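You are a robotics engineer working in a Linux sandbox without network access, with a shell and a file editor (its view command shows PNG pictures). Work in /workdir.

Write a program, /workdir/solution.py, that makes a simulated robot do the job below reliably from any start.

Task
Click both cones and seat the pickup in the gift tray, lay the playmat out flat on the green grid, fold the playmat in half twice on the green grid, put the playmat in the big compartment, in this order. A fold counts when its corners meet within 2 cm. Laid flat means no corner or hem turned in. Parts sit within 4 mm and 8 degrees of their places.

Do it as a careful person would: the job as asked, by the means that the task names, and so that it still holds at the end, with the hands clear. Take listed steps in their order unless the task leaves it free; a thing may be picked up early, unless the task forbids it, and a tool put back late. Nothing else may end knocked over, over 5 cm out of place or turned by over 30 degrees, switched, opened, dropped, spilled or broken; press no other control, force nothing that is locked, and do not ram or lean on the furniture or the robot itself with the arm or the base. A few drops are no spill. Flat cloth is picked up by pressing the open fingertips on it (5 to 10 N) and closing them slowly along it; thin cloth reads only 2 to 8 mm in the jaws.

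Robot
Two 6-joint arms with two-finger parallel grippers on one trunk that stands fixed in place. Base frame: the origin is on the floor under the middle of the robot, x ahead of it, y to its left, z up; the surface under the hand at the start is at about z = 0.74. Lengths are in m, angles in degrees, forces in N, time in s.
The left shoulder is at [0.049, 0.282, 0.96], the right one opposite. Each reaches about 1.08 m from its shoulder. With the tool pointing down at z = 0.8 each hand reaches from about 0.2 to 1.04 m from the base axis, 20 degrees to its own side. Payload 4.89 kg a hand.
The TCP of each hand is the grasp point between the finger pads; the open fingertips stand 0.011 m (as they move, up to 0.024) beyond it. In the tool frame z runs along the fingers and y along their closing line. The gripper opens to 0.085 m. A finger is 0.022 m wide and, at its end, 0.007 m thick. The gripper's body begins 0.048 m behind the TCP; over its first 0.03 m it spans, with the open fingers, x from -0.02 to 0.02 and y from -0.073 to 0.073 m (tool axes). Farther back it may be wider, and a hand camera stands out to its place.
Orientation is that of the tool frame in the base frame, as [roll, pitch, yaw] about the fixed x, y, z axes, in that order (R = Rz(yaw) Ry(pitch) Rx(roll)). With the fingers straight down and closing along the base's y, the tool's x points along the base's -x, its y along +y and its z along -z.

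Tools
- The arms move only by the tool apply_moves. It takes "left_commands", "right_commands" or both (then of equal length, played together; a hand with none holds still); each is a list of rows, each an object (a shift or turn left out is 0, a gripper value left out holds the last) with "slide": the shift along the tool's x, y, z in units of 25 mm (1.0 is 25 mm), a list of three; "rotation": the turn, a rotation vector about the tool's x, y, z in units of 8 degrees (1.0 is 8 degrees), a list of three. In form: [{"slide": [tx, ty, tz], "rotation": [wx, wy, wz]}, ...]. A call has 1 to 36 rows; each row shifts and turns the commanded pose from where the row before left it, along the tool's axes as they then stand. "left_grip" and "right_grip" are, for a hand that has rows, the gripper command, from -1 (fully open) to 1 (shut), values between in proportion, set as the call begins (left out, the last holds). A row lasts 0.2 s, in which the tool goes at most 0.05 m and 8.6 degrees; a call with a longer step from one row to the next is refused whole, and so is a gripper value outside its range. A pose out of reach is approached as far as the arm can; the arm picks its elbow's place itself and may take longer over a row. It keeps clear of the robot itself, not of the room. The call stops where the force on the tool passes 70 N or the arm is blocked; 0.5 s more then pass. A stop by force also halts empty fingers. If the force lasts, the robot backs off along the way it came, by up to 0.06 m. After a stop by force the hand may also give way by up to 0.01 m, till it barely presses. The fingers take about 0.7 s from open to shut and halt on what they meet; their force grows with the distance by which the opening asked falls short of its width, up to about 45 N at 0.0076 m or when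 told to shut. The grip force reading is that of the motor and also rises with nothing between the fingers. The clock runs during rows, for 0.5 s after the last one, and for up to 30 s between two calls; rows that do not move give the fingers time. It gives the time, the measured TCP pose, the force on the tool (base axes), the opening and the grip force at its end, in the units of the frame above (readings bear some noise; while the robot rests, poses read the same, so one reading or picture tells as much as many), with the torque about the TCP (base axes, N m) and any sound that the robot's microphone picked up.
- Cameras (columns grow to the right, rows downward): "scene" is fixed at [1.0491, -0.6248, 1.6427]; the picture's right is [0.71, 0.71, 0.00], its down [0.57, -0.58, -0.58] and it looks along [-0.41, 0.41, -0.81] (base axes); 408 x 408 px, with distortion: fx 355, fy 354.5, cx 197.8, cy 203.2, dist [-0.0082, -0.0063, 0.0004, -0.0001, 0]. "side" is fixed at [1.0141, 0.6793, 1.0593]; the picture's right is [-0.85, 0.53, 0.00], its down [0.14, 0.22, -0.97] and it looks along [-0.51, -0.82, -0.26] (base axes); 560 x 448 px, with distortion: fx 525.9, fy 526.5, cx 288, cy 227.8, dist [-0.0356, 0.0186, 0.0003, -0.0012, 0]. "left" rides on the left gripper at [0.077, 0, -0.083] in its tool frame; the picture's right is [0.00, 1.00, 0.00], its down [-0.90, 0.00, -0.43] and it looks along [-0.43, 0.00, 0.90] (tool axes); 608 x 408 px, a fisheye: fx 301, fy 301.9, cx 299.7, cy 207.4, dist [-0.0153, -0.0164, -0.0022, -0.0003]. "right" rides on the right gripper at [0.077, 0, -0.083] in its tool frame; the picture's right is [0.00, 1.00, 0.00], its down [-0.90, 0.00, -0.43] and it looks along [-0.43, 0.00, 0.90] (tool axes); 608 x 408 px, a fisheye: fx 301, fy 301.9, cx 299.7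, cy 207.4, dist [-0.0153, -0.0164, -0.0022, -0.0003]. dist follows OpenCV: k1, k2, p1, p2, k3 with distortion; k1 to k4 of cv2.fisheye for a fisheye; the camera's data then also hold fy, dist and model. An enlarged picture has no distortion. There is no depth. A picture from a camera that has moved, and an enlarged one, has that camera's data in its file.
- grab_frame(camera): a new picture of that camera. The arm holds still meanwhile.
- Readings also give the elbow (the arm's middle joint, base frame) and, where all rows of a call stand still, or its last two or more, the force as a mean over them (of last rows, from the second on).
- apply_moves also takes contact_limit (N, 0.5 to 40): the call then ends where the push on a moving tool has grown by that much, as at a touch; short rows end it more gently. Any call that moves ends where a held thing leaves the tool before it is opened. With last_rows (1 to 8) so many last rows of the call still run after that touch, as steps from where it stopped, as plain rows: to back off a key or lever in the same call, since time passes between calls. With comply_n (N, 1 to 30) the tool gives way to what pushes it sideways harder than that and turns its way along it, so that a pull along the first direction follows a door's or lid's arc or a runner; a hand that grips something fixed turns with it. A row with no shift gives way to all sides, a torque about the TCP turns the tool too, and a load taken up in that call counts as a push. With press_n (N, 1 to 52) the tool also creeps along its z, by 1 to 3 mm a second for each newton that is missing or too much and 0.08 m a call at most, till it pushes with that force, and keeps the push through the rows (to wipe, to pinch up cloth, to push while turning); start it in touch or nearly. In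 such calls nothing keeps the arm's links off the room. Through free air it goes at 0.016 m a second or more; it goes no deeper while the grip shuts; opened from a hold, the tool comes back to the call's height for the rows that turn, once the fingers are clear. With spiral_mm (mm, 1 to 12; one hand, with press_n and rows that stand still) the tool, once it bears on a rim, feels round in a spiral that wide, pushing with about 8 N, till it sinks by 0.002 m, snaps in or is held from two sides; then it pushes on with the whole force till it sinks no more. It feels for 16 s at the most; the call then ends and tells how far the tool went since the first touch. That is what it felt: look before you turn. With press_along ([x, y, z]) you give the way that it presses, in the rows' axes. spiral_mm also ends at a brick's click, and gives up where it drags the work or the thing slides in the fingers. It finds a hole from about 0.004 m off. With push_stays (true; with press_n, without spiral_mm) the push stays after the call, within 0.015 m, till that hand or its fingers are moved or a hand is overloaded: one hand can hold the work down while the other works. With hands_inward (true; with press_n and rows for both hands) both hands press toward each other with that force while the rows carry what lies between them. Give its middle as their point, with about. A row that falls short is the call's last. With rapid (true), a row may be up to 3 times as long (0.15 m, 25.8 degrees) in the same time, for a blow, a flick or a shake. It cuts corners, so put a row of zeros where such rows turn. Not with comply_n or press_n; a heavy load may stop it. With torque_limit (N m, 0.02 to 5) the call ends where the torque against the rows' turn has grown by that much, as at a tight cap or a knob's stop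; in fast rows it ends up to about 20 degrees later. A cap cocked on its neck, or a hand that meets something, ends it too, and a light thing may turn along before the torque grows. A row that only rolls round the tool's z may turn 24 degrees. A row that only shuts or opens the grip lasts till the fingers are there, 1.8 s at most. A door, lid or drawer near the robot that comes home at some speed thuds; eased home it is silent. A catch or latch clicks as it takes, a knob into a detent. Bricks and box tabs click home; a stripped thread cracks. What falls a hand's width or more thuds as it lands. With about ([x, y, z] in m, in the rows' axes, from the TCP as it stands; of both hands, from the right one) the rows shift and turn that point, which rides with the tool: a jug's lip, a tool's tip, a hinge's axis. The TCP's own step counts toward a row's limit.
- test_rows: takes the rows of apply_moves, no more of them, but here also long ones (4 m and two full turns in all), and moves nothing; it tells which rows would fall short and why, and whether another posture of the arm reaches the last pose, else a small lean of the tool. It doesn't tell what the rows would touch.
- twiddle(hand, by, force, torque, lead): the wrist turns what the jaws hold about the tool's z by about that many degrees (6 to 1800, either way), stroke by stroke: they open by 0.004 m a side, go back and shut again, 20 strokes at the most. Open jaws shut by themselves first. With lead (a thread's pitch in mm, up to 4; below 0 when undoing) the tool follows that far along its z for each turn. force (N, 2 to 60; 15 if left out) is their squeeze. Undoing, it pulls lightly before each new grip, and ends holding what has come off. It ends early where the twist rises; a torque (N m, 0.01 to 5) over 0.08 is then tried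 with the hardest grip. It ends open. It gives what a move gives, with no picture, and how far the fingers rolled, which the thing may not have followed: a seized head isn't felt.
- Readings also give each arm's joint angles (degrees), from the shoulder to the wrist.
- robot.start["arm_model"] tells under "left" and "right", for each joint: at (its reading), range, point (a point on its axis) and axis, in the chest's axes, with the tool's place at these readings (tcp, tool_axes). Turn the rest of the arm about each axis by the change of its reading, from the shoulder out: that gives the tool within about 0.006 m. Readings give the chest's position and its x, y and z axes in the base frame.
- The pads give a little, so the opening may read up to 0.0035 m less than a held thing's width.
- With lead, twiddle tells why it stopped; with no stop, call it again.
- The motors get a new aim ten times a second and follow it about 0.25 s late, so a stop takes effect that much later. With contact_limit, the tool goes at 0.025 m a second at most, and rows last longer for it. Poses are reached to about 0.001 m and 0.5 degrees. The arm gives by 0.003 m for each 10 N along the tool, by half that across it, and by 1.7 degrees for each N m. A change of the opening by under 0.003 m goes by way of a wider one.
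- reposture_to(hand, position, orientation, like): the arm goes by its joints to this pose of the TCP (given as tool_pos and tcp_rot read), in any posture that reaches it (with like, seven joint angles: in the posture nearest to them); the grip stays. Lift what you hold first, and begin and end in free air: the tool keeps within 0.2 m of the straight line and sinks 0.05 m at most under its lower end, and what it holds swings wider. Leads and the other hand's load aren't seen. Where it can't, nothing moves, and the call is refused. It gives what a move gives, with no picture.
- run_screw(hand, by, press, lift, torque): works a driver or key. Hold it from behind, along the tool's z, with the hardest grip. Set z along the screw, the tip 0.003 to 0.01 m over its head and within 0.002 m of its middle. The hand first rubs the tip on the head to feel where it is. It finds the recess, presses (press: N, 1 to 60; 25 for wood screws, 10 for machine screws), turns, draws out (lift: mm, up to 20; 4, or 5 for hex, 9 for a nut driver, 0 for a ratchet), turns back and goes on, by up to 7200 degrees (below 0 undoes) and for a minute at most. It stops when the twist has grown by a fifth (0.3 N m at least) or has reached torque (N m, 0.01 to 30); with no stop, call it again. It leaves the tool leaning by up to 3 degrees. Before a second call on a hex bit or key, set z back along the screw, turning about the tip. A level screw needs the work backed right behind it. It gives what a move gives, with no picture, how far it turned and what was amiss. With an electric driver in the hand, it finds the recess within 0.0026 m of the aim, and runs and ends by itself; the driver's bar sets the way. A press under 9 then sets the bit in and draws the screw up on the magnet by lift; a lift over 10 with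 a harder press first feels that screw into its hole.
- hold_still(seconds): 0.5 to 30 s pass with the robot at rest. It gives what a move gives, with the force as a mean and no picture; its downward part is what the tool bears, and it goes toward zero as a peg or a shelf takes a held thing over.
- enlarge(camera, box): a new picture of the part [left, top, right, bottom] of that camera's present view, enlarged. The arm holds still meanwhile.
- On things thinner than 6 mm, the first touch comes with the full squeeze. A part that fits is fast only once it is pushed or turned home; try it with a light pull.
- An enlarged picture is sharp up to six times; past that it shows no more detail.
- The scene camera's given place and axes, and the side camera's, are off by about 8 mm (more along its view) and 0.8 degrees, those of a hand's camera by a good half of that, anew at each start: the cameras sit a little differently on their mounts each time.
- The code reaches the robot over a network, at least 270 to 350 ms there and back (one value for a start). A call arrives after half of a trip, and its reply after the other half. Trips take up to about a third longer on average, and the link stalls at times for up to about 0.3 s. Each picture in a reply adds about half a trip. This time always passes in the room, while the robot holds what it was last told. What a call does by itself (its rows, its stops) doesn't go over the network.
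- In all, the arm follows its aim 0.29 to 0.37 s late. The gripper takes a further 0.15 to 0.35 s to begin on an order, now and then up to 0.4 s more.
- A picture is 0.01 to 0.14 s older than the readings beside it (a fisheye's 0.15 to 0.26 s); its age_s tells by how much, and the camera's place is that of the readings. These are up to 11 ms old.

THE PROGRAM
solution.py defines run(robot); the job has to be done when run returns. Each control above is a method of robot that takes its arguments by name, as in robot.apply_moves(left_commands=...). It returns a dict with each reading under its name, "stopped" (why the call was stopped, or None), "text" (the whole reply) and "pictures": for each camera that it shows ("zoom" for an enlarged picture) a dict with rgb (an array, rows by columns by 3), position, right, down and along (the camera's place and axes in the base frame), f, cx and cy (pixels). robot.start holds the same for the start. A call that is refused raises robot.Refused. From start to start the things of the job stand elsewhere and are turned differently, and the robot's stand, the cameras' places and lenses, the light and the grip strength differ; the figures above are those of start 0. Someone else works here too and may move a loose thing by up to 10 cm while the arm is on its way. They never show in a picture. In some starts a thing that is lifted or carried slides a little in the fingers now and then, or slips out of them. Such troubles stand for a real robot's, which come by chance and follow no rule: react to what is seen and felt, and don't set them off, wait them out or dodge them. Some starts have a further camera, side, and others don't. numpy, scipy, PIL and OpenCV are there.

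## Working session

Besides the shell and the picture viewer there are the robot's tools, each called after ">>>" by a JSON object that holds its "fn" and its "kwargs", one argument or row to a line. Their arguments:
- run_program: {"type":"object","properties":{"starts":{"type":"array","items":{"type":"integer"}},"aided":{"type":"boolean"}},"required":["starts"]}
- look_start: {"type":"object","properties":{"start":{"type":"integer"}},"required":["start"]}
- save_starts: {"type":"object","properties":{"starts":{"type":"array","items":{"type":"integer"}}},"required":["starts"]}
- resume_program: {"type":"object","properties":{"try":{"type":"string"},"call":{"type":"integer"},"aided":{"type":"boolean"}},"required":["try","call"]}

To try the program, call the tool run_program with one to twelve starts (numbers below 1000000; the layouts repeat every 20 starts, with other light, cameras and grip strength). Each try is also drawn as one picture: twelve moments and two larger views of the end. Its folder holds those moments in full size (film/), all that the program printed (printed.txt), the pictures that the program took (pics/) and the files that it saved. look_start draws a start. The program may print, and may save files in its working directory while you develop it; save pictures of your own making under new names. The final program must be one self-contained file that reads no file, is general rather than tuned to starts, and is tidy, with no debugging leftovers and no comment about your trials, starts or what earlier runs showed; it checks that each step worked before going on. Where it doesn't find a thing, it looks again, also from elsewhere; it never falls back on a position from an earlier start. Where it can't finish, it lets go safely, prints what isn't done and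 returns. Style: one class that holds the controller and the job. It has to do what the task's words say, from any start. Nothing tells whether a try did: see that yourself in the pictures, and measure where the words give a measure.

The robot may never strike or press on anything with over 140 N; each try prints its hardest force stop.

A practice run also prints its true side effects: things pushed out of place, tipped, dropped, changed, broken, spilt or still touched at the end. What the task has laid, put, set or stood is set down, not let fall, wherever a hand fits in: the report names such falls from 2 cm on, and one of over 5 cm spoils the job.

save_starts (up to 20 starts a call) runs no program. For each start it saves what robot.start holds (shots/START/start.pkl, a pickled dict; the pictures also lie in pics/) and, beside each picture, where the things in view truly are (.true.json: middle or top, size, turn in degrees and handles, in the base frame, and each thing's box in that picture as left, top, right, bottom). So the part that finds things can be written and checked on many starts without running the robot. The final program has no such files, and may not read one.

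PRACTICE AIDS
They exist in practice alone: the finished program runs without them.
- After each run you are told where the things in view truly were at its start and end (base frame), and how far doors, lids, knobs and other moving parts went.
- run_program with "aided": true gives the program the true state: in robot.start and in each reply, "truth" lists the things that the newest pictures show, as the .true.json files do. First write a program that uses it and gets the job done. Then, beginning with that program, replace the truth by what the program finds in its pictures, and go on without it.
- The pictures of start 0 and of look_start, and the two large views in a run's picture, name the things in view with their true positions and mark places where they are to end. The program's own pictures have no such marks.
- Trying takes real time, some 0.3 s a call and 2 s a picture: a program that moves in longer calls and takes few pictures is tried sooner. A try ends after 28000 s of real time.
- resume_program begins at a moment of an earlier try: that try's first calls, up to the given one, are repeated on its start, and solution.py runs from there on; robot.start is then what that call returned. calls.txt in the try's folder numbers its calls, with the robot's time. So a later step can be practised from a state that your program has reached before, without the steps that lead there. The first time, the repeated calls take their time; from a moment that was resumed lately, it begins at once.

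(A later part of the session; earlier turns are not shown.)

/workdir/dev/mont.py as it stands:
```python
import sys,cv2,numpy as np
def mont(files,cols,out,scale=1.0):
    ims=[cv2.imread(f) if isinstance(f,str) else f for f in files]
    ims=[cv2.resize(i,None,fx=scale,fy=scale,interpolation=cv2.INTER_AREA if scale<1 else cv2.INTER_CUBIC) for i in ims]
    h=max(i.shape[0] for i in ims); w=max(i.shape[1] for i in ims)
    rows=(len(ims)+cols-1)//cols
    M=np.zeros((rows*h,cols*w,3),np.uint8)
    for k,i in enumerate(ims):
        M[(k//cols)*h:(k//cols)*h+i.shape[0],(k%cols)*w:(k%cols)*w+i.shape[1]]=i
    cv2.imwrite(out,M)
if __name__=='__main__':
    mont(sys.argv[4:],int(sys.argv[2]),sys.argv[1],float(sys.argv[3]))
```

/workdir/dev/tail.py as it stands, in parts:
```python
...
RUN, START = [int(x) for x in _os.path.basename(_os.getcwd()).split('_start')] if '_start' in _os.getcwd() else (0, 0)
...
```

```bash
cd /workdir; for r in 031_start2 032_start8; do echo == $r; cut -c1-200 runs/$r/log.txt | grep -v gaps; ls runs/$r | grep x_; done; python3 dev/mont.py view/m.png 5 0.65 runs/031_start2/x_*.png runs/032_start8/x_*.png
```

```text
== 031_start2
175.5 call 3 pic 2 scan {'top_z': 0.782, 'own_corners': [[0.689, 0.043, 0.741], [0.462, -0.076, 0.742], [0.488, -0.192, 0.741], [0.735, -0.143, 0.742]], 'lies_open': 0.47}
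STATE scan0 call 3 clock 175.5 wall 290
175.5 flatness [ 0.565 -0.108 21.801] [0.34  0.209] 0.434 [ 0.035  0.058  0.065 -0.001] -0.001
184.1 pressed left [0.6709, 0.0205, 0.7637, -36.5, 0.0595, 0.0804] F [-2.7, 0.7, 11.6] w 0.0405 gf 0.8 []
184.1 pressed right [0.7082, -0.1336, 0.7636, 76.0, -0.0242, -0.097] F [-2.3, -1.2, 12.2] w 0.0406 gf 2.3 []
186.2 shut left [0.6716, 0.0207, 0.7654, -36.4999, 0.0209, -0.1399] F [1.4, -0.4, 6.4] w 0.0 gf 19.7 []
186.2 shut right [0.7088, -0.1334, 0.7655, 76.1, -0.0721, -0.2912] F [0.7, -0.7, 6.5] w 0.0022 gf 26.2 []
194.0 call 11 pic 4 scan {'top_z': 0.778, 'own_corners': [[0.694, 0.044, 0.741], [0.462, -0.072, 0.741], [0.497, -0.198, 0.741], [0.735, -0.145, 0.741]], 'lies_open': 0.5}
STATE scan1 call 11 clock 194.0 wall 335
194.0 flatness [ 0.566 -0.1   15.376] [0.323 0.226] 0.465 [0.022 0.045 0.055 0.013] -0.001
201.9 pressed left [0.6762, 0.022, 0.7637, -36.5, 0.2412, -0.1784] F [-3.4, 0.8, 10.8] w 0.041 gf 1.2 []
201.9 pressed right [0.7073, -0.1364, 0.7634, 74.2, 0.1924, -0.0545] F [-2.5, -0.8, 13.7] w 0.0414 gf 2.4 []
207.9 shut left [0.6768, 0.0221, 0.7653, -36.999, 0.1389, -0.4803] F [0.1, -1.5, 6.0] w 0.0031 gf 3.5 []
207.9 shut right [0.7076, -0.1364, 0.7654, 74.4, -0.0538, -0.1926] F [0.1, 0.6, 6.7] w 0.0026 gf 26.8 []
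215.8 stretched 0.118 left [0.3146, 0.0009, 1.1494, -44.7997, -0.1424, 0.2823] F [-0.3, -0.2, -0.4] w 0.0023 gf 3.0 ["stopped in row 1 (left hand): the force on the tool changed by as much as was aske
215.8 stretched 0.118 right [0.3137, -0.2394, 1.1459, 45.0998, -0.0711, 0.212] F [0.3, 1.6, 0.3] w 0.0026 gf 27.2 ["stopped in row 1 (left hand): the force on the tool changed by as much as was asked;
215.8 call 17 pic 4 03_hang {'top_z': 1.137, 'own_corners': [[0.328, -0.003, 1.11], [0.322, -0.016, 0.802], [0.274, -0.282, 0.818], [0.317, -0.244, 1.112]], 'lies_open': 0.1}
222.0 call 19 pic 4 04_laid {'top_z': 0.766, 'own_corners': [[0.754, -0.004, 0.741], [0.456, 0.015, 0.756], [0.435, -0.268, 0.741], [0.757, -0.244, 0.742]], 'lies_open': 0.93}
225.8 call 22 pic 4 05_opened {'top_z': 0.758, 'own_corners': [[0.74, -0.014, 0.741], [0.456, 0.015, 0.756], [0.435, -0.267, 0.741], [0.772, -0.26, 0.74]], 'lies_open': 0.93}
228.1 smoothed left [0.7644, 0.0126, 0.7649, -44.8, -0.071, 0.0705] F [0.0, -0.1, 3.3] w 0.0411 gf 0.6 []
228.1 smoothed right [0.7651, -0.2518, 0.7639, 44.7003, 0.3524, -0.214] F [-2.0, 1.8, 4.9] w 0.0408 gf 1.1 []
232.9 call 27 pic 6 scan {'top_z': 0.759, 'own_corners': [[0.754, 0.015, 0.741], [0.456, 0.015, 0.756], [0.435, -0.267, 0.741], [0.788, -0.264, 0.741]], 'lies_open': 0.97}
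STATE scan2 call 27 clock 232.9 wall 491
232.9 flatness [ 0.617 -0.131 -1.79 ] [0.36 0.3 ] 0.932 [0.057 0.05  0.034 0.05 ] 0.019
wall 491 Tue Dec 22 15:17:27 2026
x_01_scan.png
x_02_scan.png
x_03_hang.png
x_04_laid.png
x_05_opened.png
x_06_scan.png
== 032_start8
173.2 call 3 pic 2 scan {'top_z': 0.787, 'own_corners': [[0.687, 0.034, 0.741], [0.437, -0.117, 0.741], [0.462, -0.121, 0.743], [0.732, -0.144, 0.742]], 'lies_open': 0.49}
STATE scan0 call 3 clock 173.2 wall 257
173.2 flatness [ 0.57  -0.117 22.674] [0.331 0.203] 0.458 [0.006 0.057 0.065 0.009] -0.001
181.9 pressed left [0.6706, 0.01, 0.7643, -35.1014, -0.5573, -0.0973] F [-2.5, 2.1, 11.7] w 0.0381 gf 1.8 []
181.9 pressed right [0.7034, -0.1382, 0.7636, 78.3995, 0.2537, -0.2562] F [-1.9, -0.7, 11.3] w 0.0407 gf 0.7 []
187.9 shut left [0.6707, 0.0099, 0.7654, -35.2003, -0.3028, 0.0912] F [1.1, 1.2, 6.9] w 0.001 gf 1.7 []
187.9 shut right [0.7035, -0.1382, 0.7655, 78.2995, 0.135, -0.3343] F [-1.3, 0.5, 6.7] w 0.0039 gf 2.7 []
197.3 stretched 0.173 left [0.3135, 0.0556, 1.1486, -45.2, 0.2114, -0.2129] F [-0.1, -0.1, -0.1] w 0.0005 gf 0.1 []
197.3 stretched 0.173 right [0.313, -0.2947, 1.1479, 45.2, -0.0705, -0.071] F [0.7, 0.0, -0.1] w 0.0025 gf 19.5 []
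197.3 call 9 pic 2 02_hang {'top_z': 1.136, 'own_corners': [[0.389, -0.29, 0.896], [0.347, -0.329, 0.718], [0.291, -0.368, 0.827], [0.316, -0.3, 1.114]], 'lies_open': 0.13}
203.0 call 11 pic 2 03_laid {'top_z': 0.776, 'own_corners': [[0.557, -0.253, 0.741], [0.337, -0.306, 0.703], [0.411, -0.338, 0.753], [0.724, -0.3, 0.741]], 'lies_open': 0.49}
206.8 call 14 pic 2 04_opened {'top_z': 0.775, 'own_corners': [[0.558, -0.253, 0.741], [0.343, -0.306, 0.7], [0.413, -0.338, 0.753], [0.741, -0.302, 0.741]], 'lies_open': 0.5}
209.0 smoothed left [0.7346, 0.0672, 0.7624, -44.7, 0.0711, -0.0703] F [-1.6, -0.5, 3.3] w 0.0407 gf 1.1 []
209.0 smoothed right [0.7304, -0.3051, 0.7639, 45.2, 0.071, -0.0705] F [-1.1, 0.1, 2.7] w 0.0407 gf 0.8 []
213.7 call 19 pic 4 scan {'top_z': 0.774, 'own_corners': [[0.558, -0.253, 0.741], [0.343, -0.306, 0.7], [0.413, -0.338, 0.753], [0.753, -0.31, 0.742]], 'lies_open': 0.51}
STATE scan1 call 19 clock 213.7 wall 410
213.7 flatness [ 0.554 -0.253 -0.895] [0.398 0.183] 0.485 [0.017 0.045 0.023 0.035] -0.0
wall 410 Tue Dec 22 15:25:48 2026
x_01_scan.png
x_02_hang.png
x_03_laid.png
x_04_opened.png
x_05_scan.png
```

View /workdir/view/m.png

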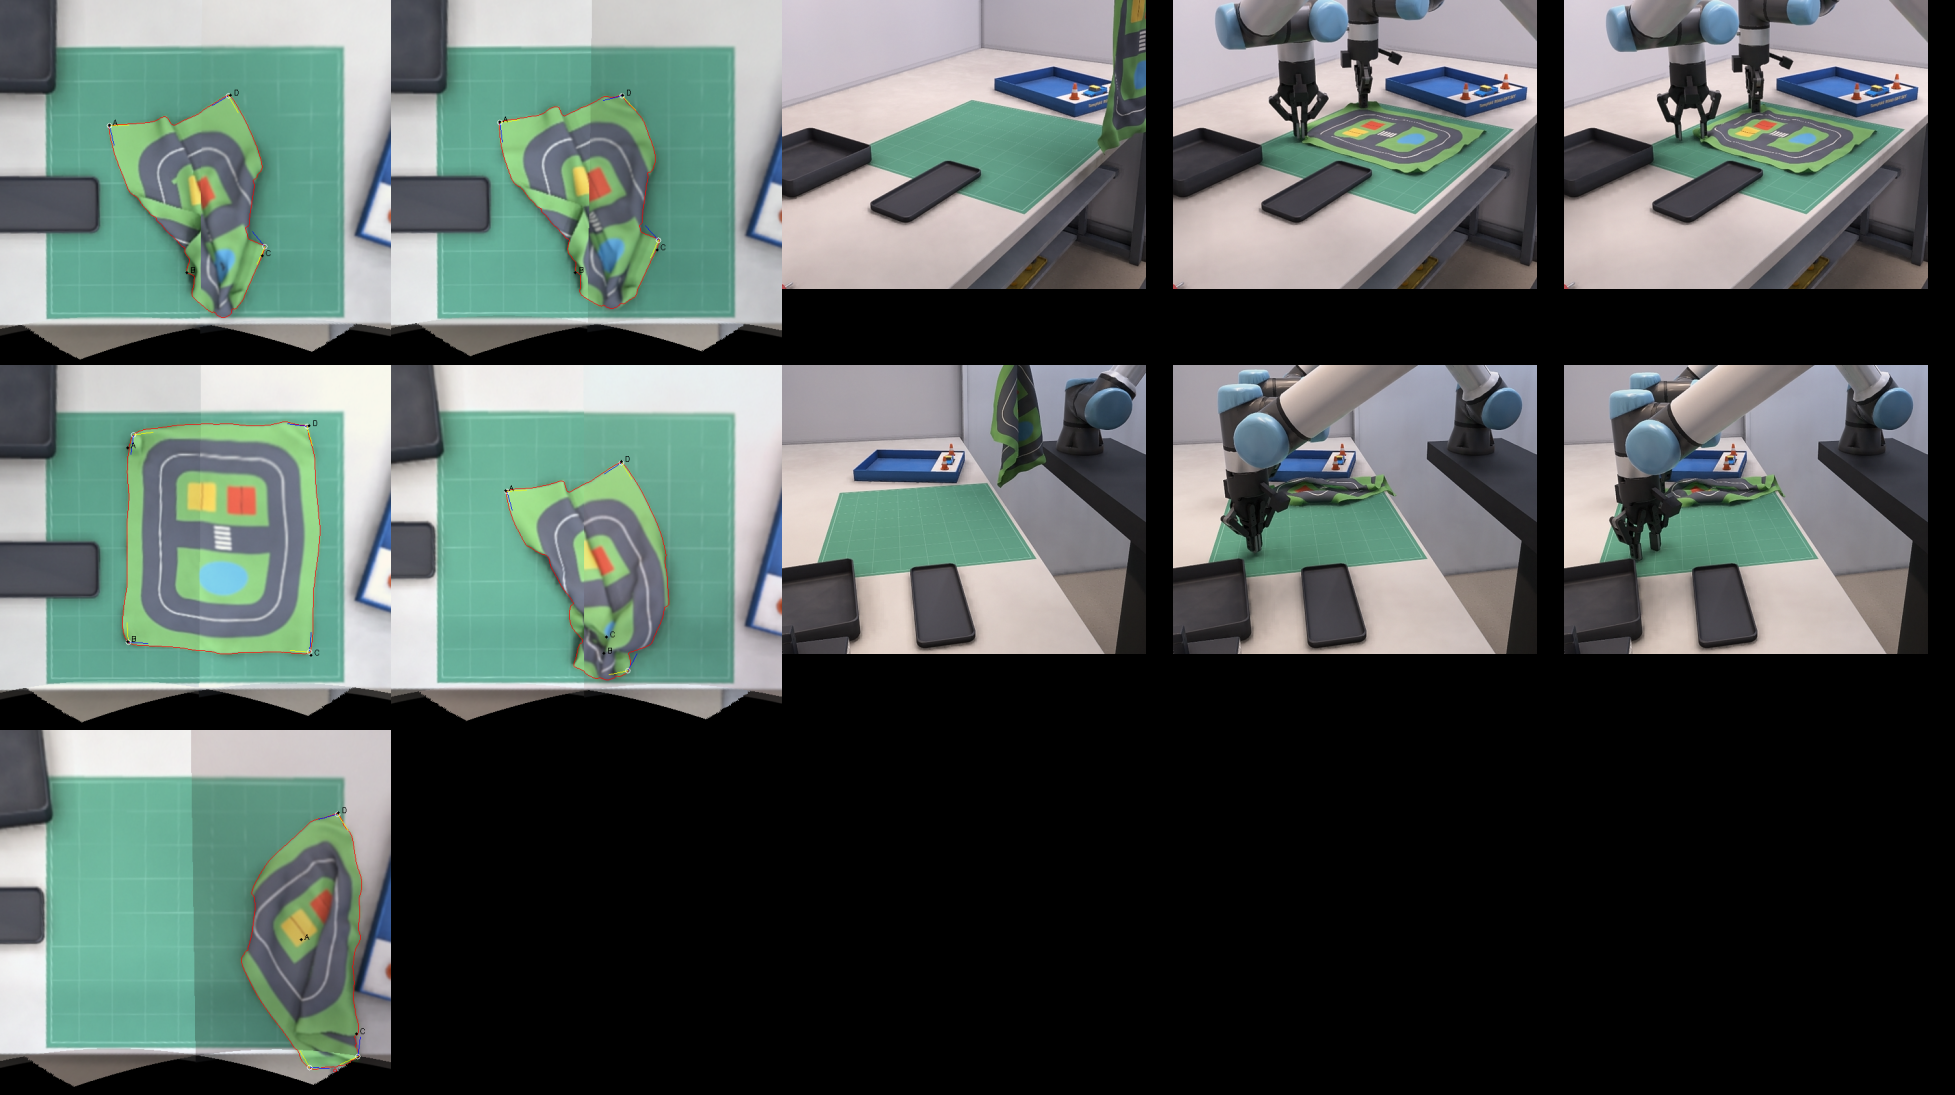

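```bash
cd /workdir
for s in 1 5 6; do echo == $s; grep -vE "^(spot|Trace|  )" runs/030_start$s/printed.txt | cut -c1-150 | sed 's/"stopped in row.*//' | grep -vE " spot " | awk -v s=$s '(s==1 && NR>22 && NR<52) || (s==5 && NR<48) || s==6' | cut -c1-135; ls runs/030_start$s/p*.pkl | wc -l; done
```

```text
== 1
105.4 see pickup [0.5613 0.3082 0.7401] -119.1 0.00028 0.74
109.3 see pickup [0.5607 0.3083 0.7397] -119.2 0.00019 0.74
116.0 grasp right [0.5609, 0.3084, 0.7765, 60.8003, 0.2336, 0.2131] F [-0.6, -0.2, 0.8] w 0.029 gf 23.6 []
117.7 held [ 0.0003 -0.      0.0365] [0.0003 0.0006 0.0365] [-0. -0.  0.] 0.00028
142.1 see pickup [0.5641 0.2668 0.7401] -126.3 0.00025 0.74
145.8 see pickup [0.5635 0.2672 0.7396] -126.4 0.00019 0.74
153.4 grasp right [0.5638, 0.2668, 0.7762, 53.7, -0.0592, -0.0806] F [0.5, 0.4, -0.3] w 0.0287 gf 23.6 []
155.1 held [-0.      0.0005  0.0362] [0.0008 0.0006 0.0362] [ 0.  -0.1 -0. ] 0.00034
162.7 insert [  0.74    -0.4668 197.0467] 11 15 0.85
165.1 held [0.0008 0.0006 0.0362] [0.0023 0.0015 0.0362] [ 0.  -1.4  0. ] 0.00106
172.0 touch 0.0013 right [0.7038, -0.3577, 0.8049, -162.6996, -0.5071, -0.0532] F [0.5, 0.3, 0.0] w 0.0268 gf 24.2 [
175.4 insert [  0.74    -0.4668 197.0575] 11 17 0.96
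177.7 held [0.0023 0.0015 0.0362] [0.0023 0.0017 0.0362] [ 0.   0.5 -0. ] 0.00104
183.0 touch 0.0014 right [0.7046, -0.3571, 0.8048, -163.2, -0.0867, 0.2872] F [0.5, -0.5, 0.8] w 0.0268 gf 23.6 [
186.5 insert [  0.7399  -0.4669 197.0666] 11 16 0.96
188.8 held [0.0023 0.0017 0.0362] [0.0023 0.0017 0.0362] [-0.   0.1 -0. ] 0.00106
192.5 touch 0.0014 right [0.7041, -0.3575, 0.8048, -162.699, -0.4711, 0.1675] F [-0.8, 0.6, 0.0] w 0.0268 gf 23.5 [
218.9 see pickup [ 0.7133 -0.1661  0.741 ] 154.2 0.00019 0.74
225.1 see pickup [ 0.7133 -0.1675  0.7406] 154.3 0.00019 0.74
231.8 grasp right [0.7128, -0.1671, 0.7772, 154.5999, 0.1332, 0.0474] F [0.5, 0.1, -0.6] w 0.0293 gf 23.4 []
233.5 held [0.0004 0.0002 0.0372] [0.0376 0.01   0.0452] [ 0.  97.8 -0. ] 0.00198
RuntimeError: an arm could not get where it had to go
44
== 5
cwd /workdir/runs/030_start5 True Tue Dec 22 14:55:51 2026 2
10.9 calib [215, 329, 343, 249, 342, 271, 244, 183] 0.214 [-1.8 -0.6  9.1 -1.9 -7.2 -3.7 -3.5 -0.9 -8.6 -6.5 -3.7  6.9] [ 0.5497  0.009
16.9 see cone [0.5109 0.4239 0.7474] 0.0 5e-05 0.744
21.2 see cone [0.5117 0.4234 0.7451] 0.0 0.00011 0.744
27.6 grasp left [0.5106, 0.4226, 0.7817, -75.1, 0.0257, -0.0966] F [0.5, 0.2, 0.9] w 0.0147 gf 33.0 []
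29.3 held [0.     0.0011 0.0377] [0.0011 0.001  0.0377] [-0.  2. -0.] 0.00023
50.4 see cone [ 0.6371 -0.008   0.739 ] 0.0 5e-05 0.74
56.7 grasp right [0.6374, -0.0075, 0.7777, -0.0997, 0.3998, -0.1007] F [-0.5, -0.7, 0.1] w 0.0146 gf 32.8 []
58.4 held [ 0.0008 -0.0007  0.0377] [0.0011 0.0003 0.0377] [ 0.   0.4 -0. ] 0.00018
62.4 insert [ 0.5307 -0.2495 42.3526] 8 21 0.86
64.6 held [0.0011 0.0003 0.0377] [ 0.0013 -0.0002  0.0377] [-0.  -0.1 -0. ] 0.00019
69.8 touch -0.0107 right [0.5522, -0.3852, 0.8184, -0.1002, 0.2002, 0.0997] F [0.1, 0.2, 1.3] w 0.0146 gf 32.8 [
76.4 spiral -0.0001 right [0.5524, -0.388, 0.8078, -0.0999, -0.0998, 0.1002] F [-1.0, 0.4, 0.9] w 0.0146 gf 33.1 ['the right tool went 
81.5 insert [ 0.5312 -0.2494 42.2723] 11 15 1.0
81.5 see cone [ 0.553  -0.3875  0.767 ] 0.0 5e-05 0.77
81.5 seated cone [ 0.0017 -0.0018] 0
86.1 see cone [0.506  0.0211 0.7389] 0.0 5e-05 0.74
89.5 see cone [0.5062 0.0205 0.7388] 0.0 5e-05 0.74
95.6 grasp right [0.5054, 0.0208, 0.7764, -45.3, -0.211, 0.2132] F [0.4, 0.0, -0.1] w 0.0152 gf 32.4 []
97.3 held [-0.0002  0.0005  0.0364] [-0.     -0.0001  0.0364] [-0.  -0.1 -0. ] 0.00018
101.1 insert [ 0.5293 -0.2464 42.2675] 14 21 0.94
103.3 held [-0.     -0.0001  0.0364] [-0.0001  0.      0.0364] [-0.  -1.6  0. ] 0.00045
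109.9 touch -0.0106 right [0.6641, -0.277, 0.817, -19.9997, 0.2477, -0.1966] F [0.3, 0.4, 0.8] w 0.0152 gf 33.2 [
127.4 spiral -0.0051 right [0.6621, -0.2803, 0.8115, -20.6991, 0.0104, -0.5384] F [-2.0, 0.7, 6.4] w 0.0149 gf 33.0 ['the right tool we
128.9 press -0.0038 right [0.6617, -0.2799, 0.8102, -20.6987, 0.1039, -0.5738] F [-2.9, 1.7, 14.1] w 0.0149 gf 32.9 []
130.4 press -0.0035 right [0.662, -0.2795, 0.8099, -20.6988, -0.0603, -0.7255] F [-6.1, 1.7, 28.8] w 0.0149 gf 32.9 []
139.7 insert [ 0.5421 -0.2519 41.5029] 14 13 0.96
141.8 held [-0.0001  0.      0.0364] [-0.0076 -0.0002  0.0371] [  0.  -33.2  -0. ] 0.00034
147.8 touch -0.0098 right [0.6904, -0.2905, 0.8146, -20.1743, 11.7084, 32.8795] F [-0.3, -0.1, 0.8] w 0.0149 gf 32.8 [
155.1 spiral -0.0093 right [0.6822, -0.2858, 0.8139, -22.0659, 11.4489, 33.5661] F [-0.5, 0.3, 0.4] w 0.0149 gf 32.6 ['the right tool w
158.6 insert [ 0.54   -0.2539 41.4469] 14 21 1.0
160.7 held [-0.0076 -0.0002  0.0371] [-0.0095 -0.      0.0369] [-0.  -1.2 -0. ] 7e-05
165.2 touch 0.0011 right [0.6866, -0.2921, 0.8043, -20.2362, 11.9792, 34.4862] F [0.2, -1.2, 5.0] w 0.0146 gf 32.8 []
166.7 press 0.0016 right [0.6866, -0.2918, 0.8038, -20.1705, 11.9504, 34.2827] F [3.6, -3.1, 14.3] w 0.0146 gf 32.6 ['heard: snap']
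172.8 insert [ 0.537  -0.2505 41.521 ] 14 21 0.94
172.8 see cone [ 0.6746 -0.2875  0.7677] 0.0 6e-05 0.77
172.8 seated cone [ 0.0031 -0.0032] 0
RuntimeError: the cone was not found
40
== 6
cwd /workdir/runs/030_start6 True Tue Dec 22 14:56:59 2026 2
12.2 calib [307, 304, 271, 259, 298, 310, 207, 111] 0.254 [  3.    2.3   4.3  -3.8  -7.7  -5.7   4.1  -3.4   2.2 -12.1   0.8  -1.9] [ 0
22.2 see cone [ 0.6305 -0.015   0.7388] 0.0 4e-05 0.74
29.9 grasp right [0.6304, -0.0132, 0.7758, -14.8999, 0.0709, -0.1224] F [-0.3, -0.7, 2.3] w 0.0148 gf 40.7 []
31.8 held [-0.     -0.0019  0.0358] [0.0004 0.0015 0.0358] [ 0.   0.3 -0. ] 0.00011
RuntimeError: the insert of the gift tray could not be made out
20
```

```bash
cd /workdir; wc -l src/* dev/tail.py; cat src/a_head.py
```

```text
  306 src/a_head.py
  227 src/b_motion.py
  188 src/c_survey.py
  270 src/d_parts.py
   93 src/e_matview.py
  286 src/f_mat.py
  159 dev/tail.py
 1529 total
"""Packs the road gift set: cones and pickup into the gift tray, then the playmat, laid flat and folded twice.

Hand poses are vectors [x, y, z, yaw, tilt_x, tilt_y]: fingers down, turned by yaw about the vertical and then
tilted by the rotation vector (tilt_x, tilt_y, 0).  At yaw 0 the jaws close along y and the camera looks ahead.
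"""
import itertools
import math

import cv2
import numpy as np
from scipy import ndimage
from scipy.optimize import least_squares
from scipy.spatial.transform import Rotation

HANDS = ('left', 'right')
SIDE = {'left': 1, 'right': -1}
TABLE = 0.74
TRAVEL = TABLE + 0.14
OPEN = 0.085

GRID = np.array([0.42, 0.46])
GRID_CELLS = (8, 9)
TRAY = np.array([0.24, 0.31])
TRAY_RIM = 0.035
TRAY_WALL = 0.003
INSERT_TOP = TABLE + 0.030
INSERT_Y = -0.1135
INSERT_DEPTH = 0.077
PEG_X = 0.0778
PEG_HEIGHT = 0.011
POCKET = np.array([0.070, 0.036])
POCKET_DEPTH = 0.008
COMPARTMENT_Y = 0.038
TOY_TRAY_FLOOR = 0.004

MAT = np.array([0.36, 0.30])
MAP_STEP = 0.001
CORNER_HOLD = 0.027
CORNER_OPENING = 0.04
SHUT_TIP = 0.024

# Hue range (degrees), least saturation and least value of each colour.
COLOURS = {
    'orange': (9, 36, 0.42, 0.22),
    'shaded orange': (2, 36, 0.33, 0.06),
    'yellow': (38, 75, 0.28, 0.28),
    'lime': (75, 132, 0.17, 0.15),
    'road': (190, 275, 0.07, 0.18),
    'teal': (138, 180, 0.20, 0.18),
    'blue': (195, 235, 0.42, 0.15),
    'bluish': (200, 232, 0.20, 0.30),
}


def ring(radius, z, count=48):
    a = np.linspace(0, 2 * math.pi, count, endpoint=False)
    return np.stack([radius * np.cos(a), radius * np.sin(a), np.full(count, z)], 1)


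def block(xs, ys, zs):
    return np.array(list(itertools.product(xs, ys, zs)), float)


# Points whose convex hull is the outline of a thing, in its own frame (origin under its middle).
CONE = np.vstack([ring(0.0129, 0.0005), ring(0.0129, 0.003), ring(0.0035, 0.039)])
CONE_TAPER = 0.31
ROOF = block((-0.0054, 0.0106), (-0.0121, 0.0121), (0.0268,))
PICKUP = np.vstack([block((-0.0321, 0.0321), (-0.0137, 0.0137), (0.006, 0.013)),
                    block((-0.0319, -0.008), (-0.0129, 0.0129), (0.0215,)), ROOF])
TRAY_BOX = block((-TRAY[0] / 2, TRAY[0] / 2), (-TRAY[1] / 2, TRAY[1] / 2), (0.0, TRAY_RIM))


def heading(degrees):
    return np.array([math.cos(math.radians(degrees)), math.sin(math.radians(degrees))])


def bearing(vector):
    return math.degrees(math.atan2(vector[1], vector[0]))


def turned(points, degrees):
    c, s = heading(degrees)
    return np.asarray(points, float) @ np.array([[c, s], [-s, c]])


def wrap(degrees, period=360):
    return (degrees + period / 2) % period - period / 2


def norm(vector):
    return np.linalg.norm(vector, axis=-1)


def cross(a, b):
    return a[..., 0] * b[..., 1] - a[..., 1] * b[..., 0]


def rectangle(frame, size):
    """Corners, counter-clockwise, of a rectangle whose middle and turn are frame = (x, y, yaw)."""
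    return frame[:2] + turned(np.array([[-1, -1], [1, -1], [1, 1], [-1, 1]]) * np.asarray(size) / 2, frame[2])


def outside(frame, size, points):
    """How far points lie outside such a rectangle (below 0 inside it)."""
    d = np.abs(turned(np.asarray(points)[..., :2] - frame[:2], -frame[2])) - np.asarray(size) / 2
    return norm(np.maximum(d, 0)) + np.minimum(d.max(-1), 0)


def spin(yaw):
    return Rotation.from_euler('z', yaw, degrees=True)


def pose(xy, z, yaw=0.0, tilt=(0.0, 0.0)):
    return np.array([xy[0], xy[1], z, yaw, tilt[0], tilt[1]], float)


def attitude(p):
    return Rotation.from_rotvec([p[4], p[5], 0], degrees=True) * Rotation.from_euler('yz', [180, p[3]], degrees=True)


def pose_of(position, turn):
    fingers = turn.apply([0, 0, 1])
    axis = np.cross([0, 0, -1], fingers)
    tilt = axis / max(norm(axis), 1e-9) * math.degrees(math.atan2(norm(axis), -fingers[2]))
    upright = Rotation.from_rotvec(-tilt, degrees=True) * turn
    return np.array([*position, bearing(upright.apply([-1, 0, 0])), *tilt[:2]])


def leaning(p, way, degrees):
    """An upright pose leant about its shut fingertips, so that the fingers point toward a compass direction."""
    x, y = heading(way)
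    leant = p + [0, 0, 0, 0, degrees * y, -degrees * x]
    leant[:3] += attitude(p).apply([0, 0, SHUT_TIP]) - attitude(leant).apply([0, 0, SHUT_TIP])
    return leant


def tip_length(width):
    """How far the fingertips stand beyond the TCP at this opening."""
    return SHUT_TIP - 0.013 * (max(width - 0.01, 0) / 0.075) ** 2


def gripper_blocks(width):
    """Convex pieces, in the tool frame, that cover the gripper at this opening."""
    tip, half = tip_length(width), width / 2
    pieces = [block((-0.02, 0.02), (-0.03, 0.03), (-0.048, -0.06))]
    for side in (-1, 1):
        pad = np.vstack([block((-0.0115, 0.0115), (half - 0.0005, half + 0.009), (tip + 0.0005,)),
                         block((-0.0115, 0.0115), (half - 0.0005, half + 0.016), (tip - 0.02, tip - 0.04))])
        links = np.vstack([block((-0.018, 0.018), (half, half + 0.02), (tip - 0.036,)),
                           block((-0.012, 0.012), (half + 0.034,), (tip - 0.04,)),
                           block((-0.018, 0.018), (0.008, 0.045), (-0.06,))])
        pieces += [pad * [1, side, 1], links * [1, side, 1]]
    return pieces


def gripper_balls(p):
    """Middles and radii of balls that cover the gripper, its camera and the wrist at this pose."""
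    balls = np.array([(0, 0.02, 0.01, 0.012), (0, -0.02, 0.01, 0.012), (0, 0.038, -0.035, 0.024), (0, -0.038, -0.035, 0.024),
                      (0.08, 0, -0.09, 0.028), (-0.046, 0, -0.115, 0.022),
                      *[(0, 0, -back, 0.043) for back in (0.07, 0.11, 0.15, 0.19, 0.24, 0.27)]])
    return p[:3] + attitude(p).apply(balls[:, :3]), balls[:, 3]


def project(pic, points):
    x, y, z = np.moveaxis((np.asarray(points, float) - pic['position']) @ pic['axes'], -1, 0)
    if pic['dist'] is None:
        scale = 1 / np.maximum(z, 1e-6)
    else:
        r = np.hypot(x, y) + 1e-12
        angle = np.arctan2(r, z)
        scale = np.where(angle < 1.03, angle * np.polyval([*pic['dist'][::-1], 1], angle ** 2), 1e3) / r
    return np.stack([x, y], -1) * scale[..., None] * pic['focus'] + pic['centre']


def on_plane(pic, pixels, z=TABLE):
    """Where the rays of these pixels meet the level plane at height z."""
    xy = (np.asarray(pixels, float) - pic['centre']) / pic['focus']
    if pic['dist'] is not None:
        bent = angle = norm(xy) + 1e-12
        for _ in range(6):
            angle = bent / np.polyval([*pic['dist'][::-1], 1], angle ** 2)
        xy = xy * (np.tan(np.minimum(angle, 1.5)) / bent)[..., None]
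    rays = np.concatenate([xy, np.ones_like(xy[..., :1])], -1) @ pic['axes'].T
    return pic['position'][:2] + rays[..., :2] * ((z - pic['position'][2]) / np.minimum(rays[..., 2], -1e-3))[..., None]


def at_height(xy, z):
    xy = np.asarray(xy, float)
    return np.concatenate([xy[..., :2], np.full(xy.shape[:-1] + (1,), z)], -1)


def lattice(frame, size, step):
    """Table points that cover a rectangle, as an array [along its x, along its y, 2]."""
    u, v = (np.arange(-round(s / step / 2), round(s / step / 2) + 1) * step for s in size)
    return frame[:2] + turned(np.stack(np.meshgrid(u, v, indexing='ij'), -1), frame[2])


def sample(pic, image, points):
    uv = project(pic, points).astype(np.float32)
    return cv2.remap(image.astype(np.float32), uv[..., 0], uv[..., 1], cv2.INTER_LINEAR)


def colour(pic, name):
    low, high, saturation, value = COLOURS[name]
    h, s, v = np.moveaxis(pic['hsv'], -1, 0)
    return (h > low) & (h < high) & (s > saturation) & (v > value)


def disc(radius):
    return cv2.getStructuringElement(cv2.MORPH_ELLIPSE, (2 * int(radius) + 1,) * 2)


def grown(mask, radius):
    return cv2.dilate(mask.astype(np.uint8), disc(radius)) > 0


def shrunk(mask, radius):
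    return cv2.erode(mask.astype(np.uint8), disc(radius)) > 0


def cleaned(mask, radius):
    return grown(shrunk(mask, radius), radius)


def patches(mask, gap, least):
    """The parts of a mask that lie over gap pixels apart and have at least so many pixels, largest first."""
    labels, count = ndimage.label(grown(mask, gap / 2))
    sizes = np.bincount(labels[mask], minlength=count + 1)
    return [mask & (labels == k) for k in np.argsort(-sizes) if k and sizes[k] >= least]


def outline(mask):
    contours, _ = cv2.findContours(mask.astype(np.uint8), cv2.RETR_EXTERNAL, cv2.CHAIN_APPROX_NONE)
    return np.vstack([c[:, 0] for c in contours]).astype(float)


def read(chart, name, points):
    """A chart's mask at these table points."""
    index = np.clip(np.round((points - chart['points'][0, 0]) / MAP_STEP).astype(int), 0, np.array(chart[name].shape) - 1)
    return chart[name][index[..., 0], index[..., 1]]


def rim_of(chart, mask):
    """The outline of a patch of a chart, counter-clockwise, as table points one map step apart."""
    rim = chart['points'][0, 0] + outline(mask)[:, ::-1] * MAP_STEP
    if cross(rim, np.roll(rim, -1, 0)).sum() < 0:
        rim = rim[::-1]
    rim = ndimage.gaussian_filter1d(rim, 1.5, axis=0, mode='wrap')
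    run = np.append(0, np.cumsum(norm(np.diff(rim, axis=0))))
    return np.stack([np.interp(np.arange(0, run[-1], MAP_STEP), run, values) for values in rim.T], 1)


def silhouette(pic, points):
    mask = np.zeros(pic['rgb'].shape[:2], np.uint8)
    pixels = project(pic, points)
    pixels = pixels[np.abs(pixels).max(1) < 2e4]
    if len(pixels) > 2:
        cv2.fillConvexPoly(mask, cv2.convexHull(pixels.round().astype(np.int32)), 1)
    return mask > 0


def fit_outline(pic, shapes, place, turn, free, noise=0.0004):
    """Shifts and turns a model till its convex outlines match those of the masks in shapes = [(mask, points)].

    free lists the degrees of freedom: 0 to 2 shift along, 3 to 5 turn about, the model's own axes.
    Gives the place, the turn and the mean misfit in metres.
    """
    eye, level = pic['position'], place[2]
    ways = ring(1, 0, 72)[:, :2].T
    seen, clear = [], []
    for mask, _ in shapes:
        pixels = outline(mask)
        extents = on_plane(pic, pixels, level) @ ways
        u, v = pixels[extents.argmax(0)].astype(int).T
        seen.append(extents.max(0))
        clear.append(~pic['hidden'][v, u])
    clear = np.concatenate(clear)

    def moved(values):
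        step = np.zeros(6)
        step[list(free)] = values
        return place + turn.apply(step[:3]), turn * Rotation.from_rotvec(step[3:] * 20)

    def misfit(values):
        p, r = moved(values)
        rays = [r.apply(points) + p - eye for _, points in shapes]
        excess = np.concatenate([((eye[:2] + ray[:, :2] * ((level - eye[2]) / ray[:, 2:])) @ ways).max(0) - extent
                                 for ray, extent in zip(rays, seen)]) / noise
        return np.append(np.where(clear, excess, np.minimum(excess, 0)), values * 30)

    values = np.zeros(len(free))
    for loss in ('soft_l1', 'cauchy'):
        values = least_squares(misfit, values, loss=loss, x_scale=0.001, max_nfev=40).x
    errors = np.minimum(np.abs(misfit(values)[:len(clear)]), 15) * noise
    return *moved(values), errors.sum() / clear.sum() if clear.mean() > 0.3 else 1.0


def yaw_of(turn):
    return bearing(turn.apply([1, 0, 0]))


def require(condition, problem):
    if not condition:
        raise RuntimeError(problem)
```

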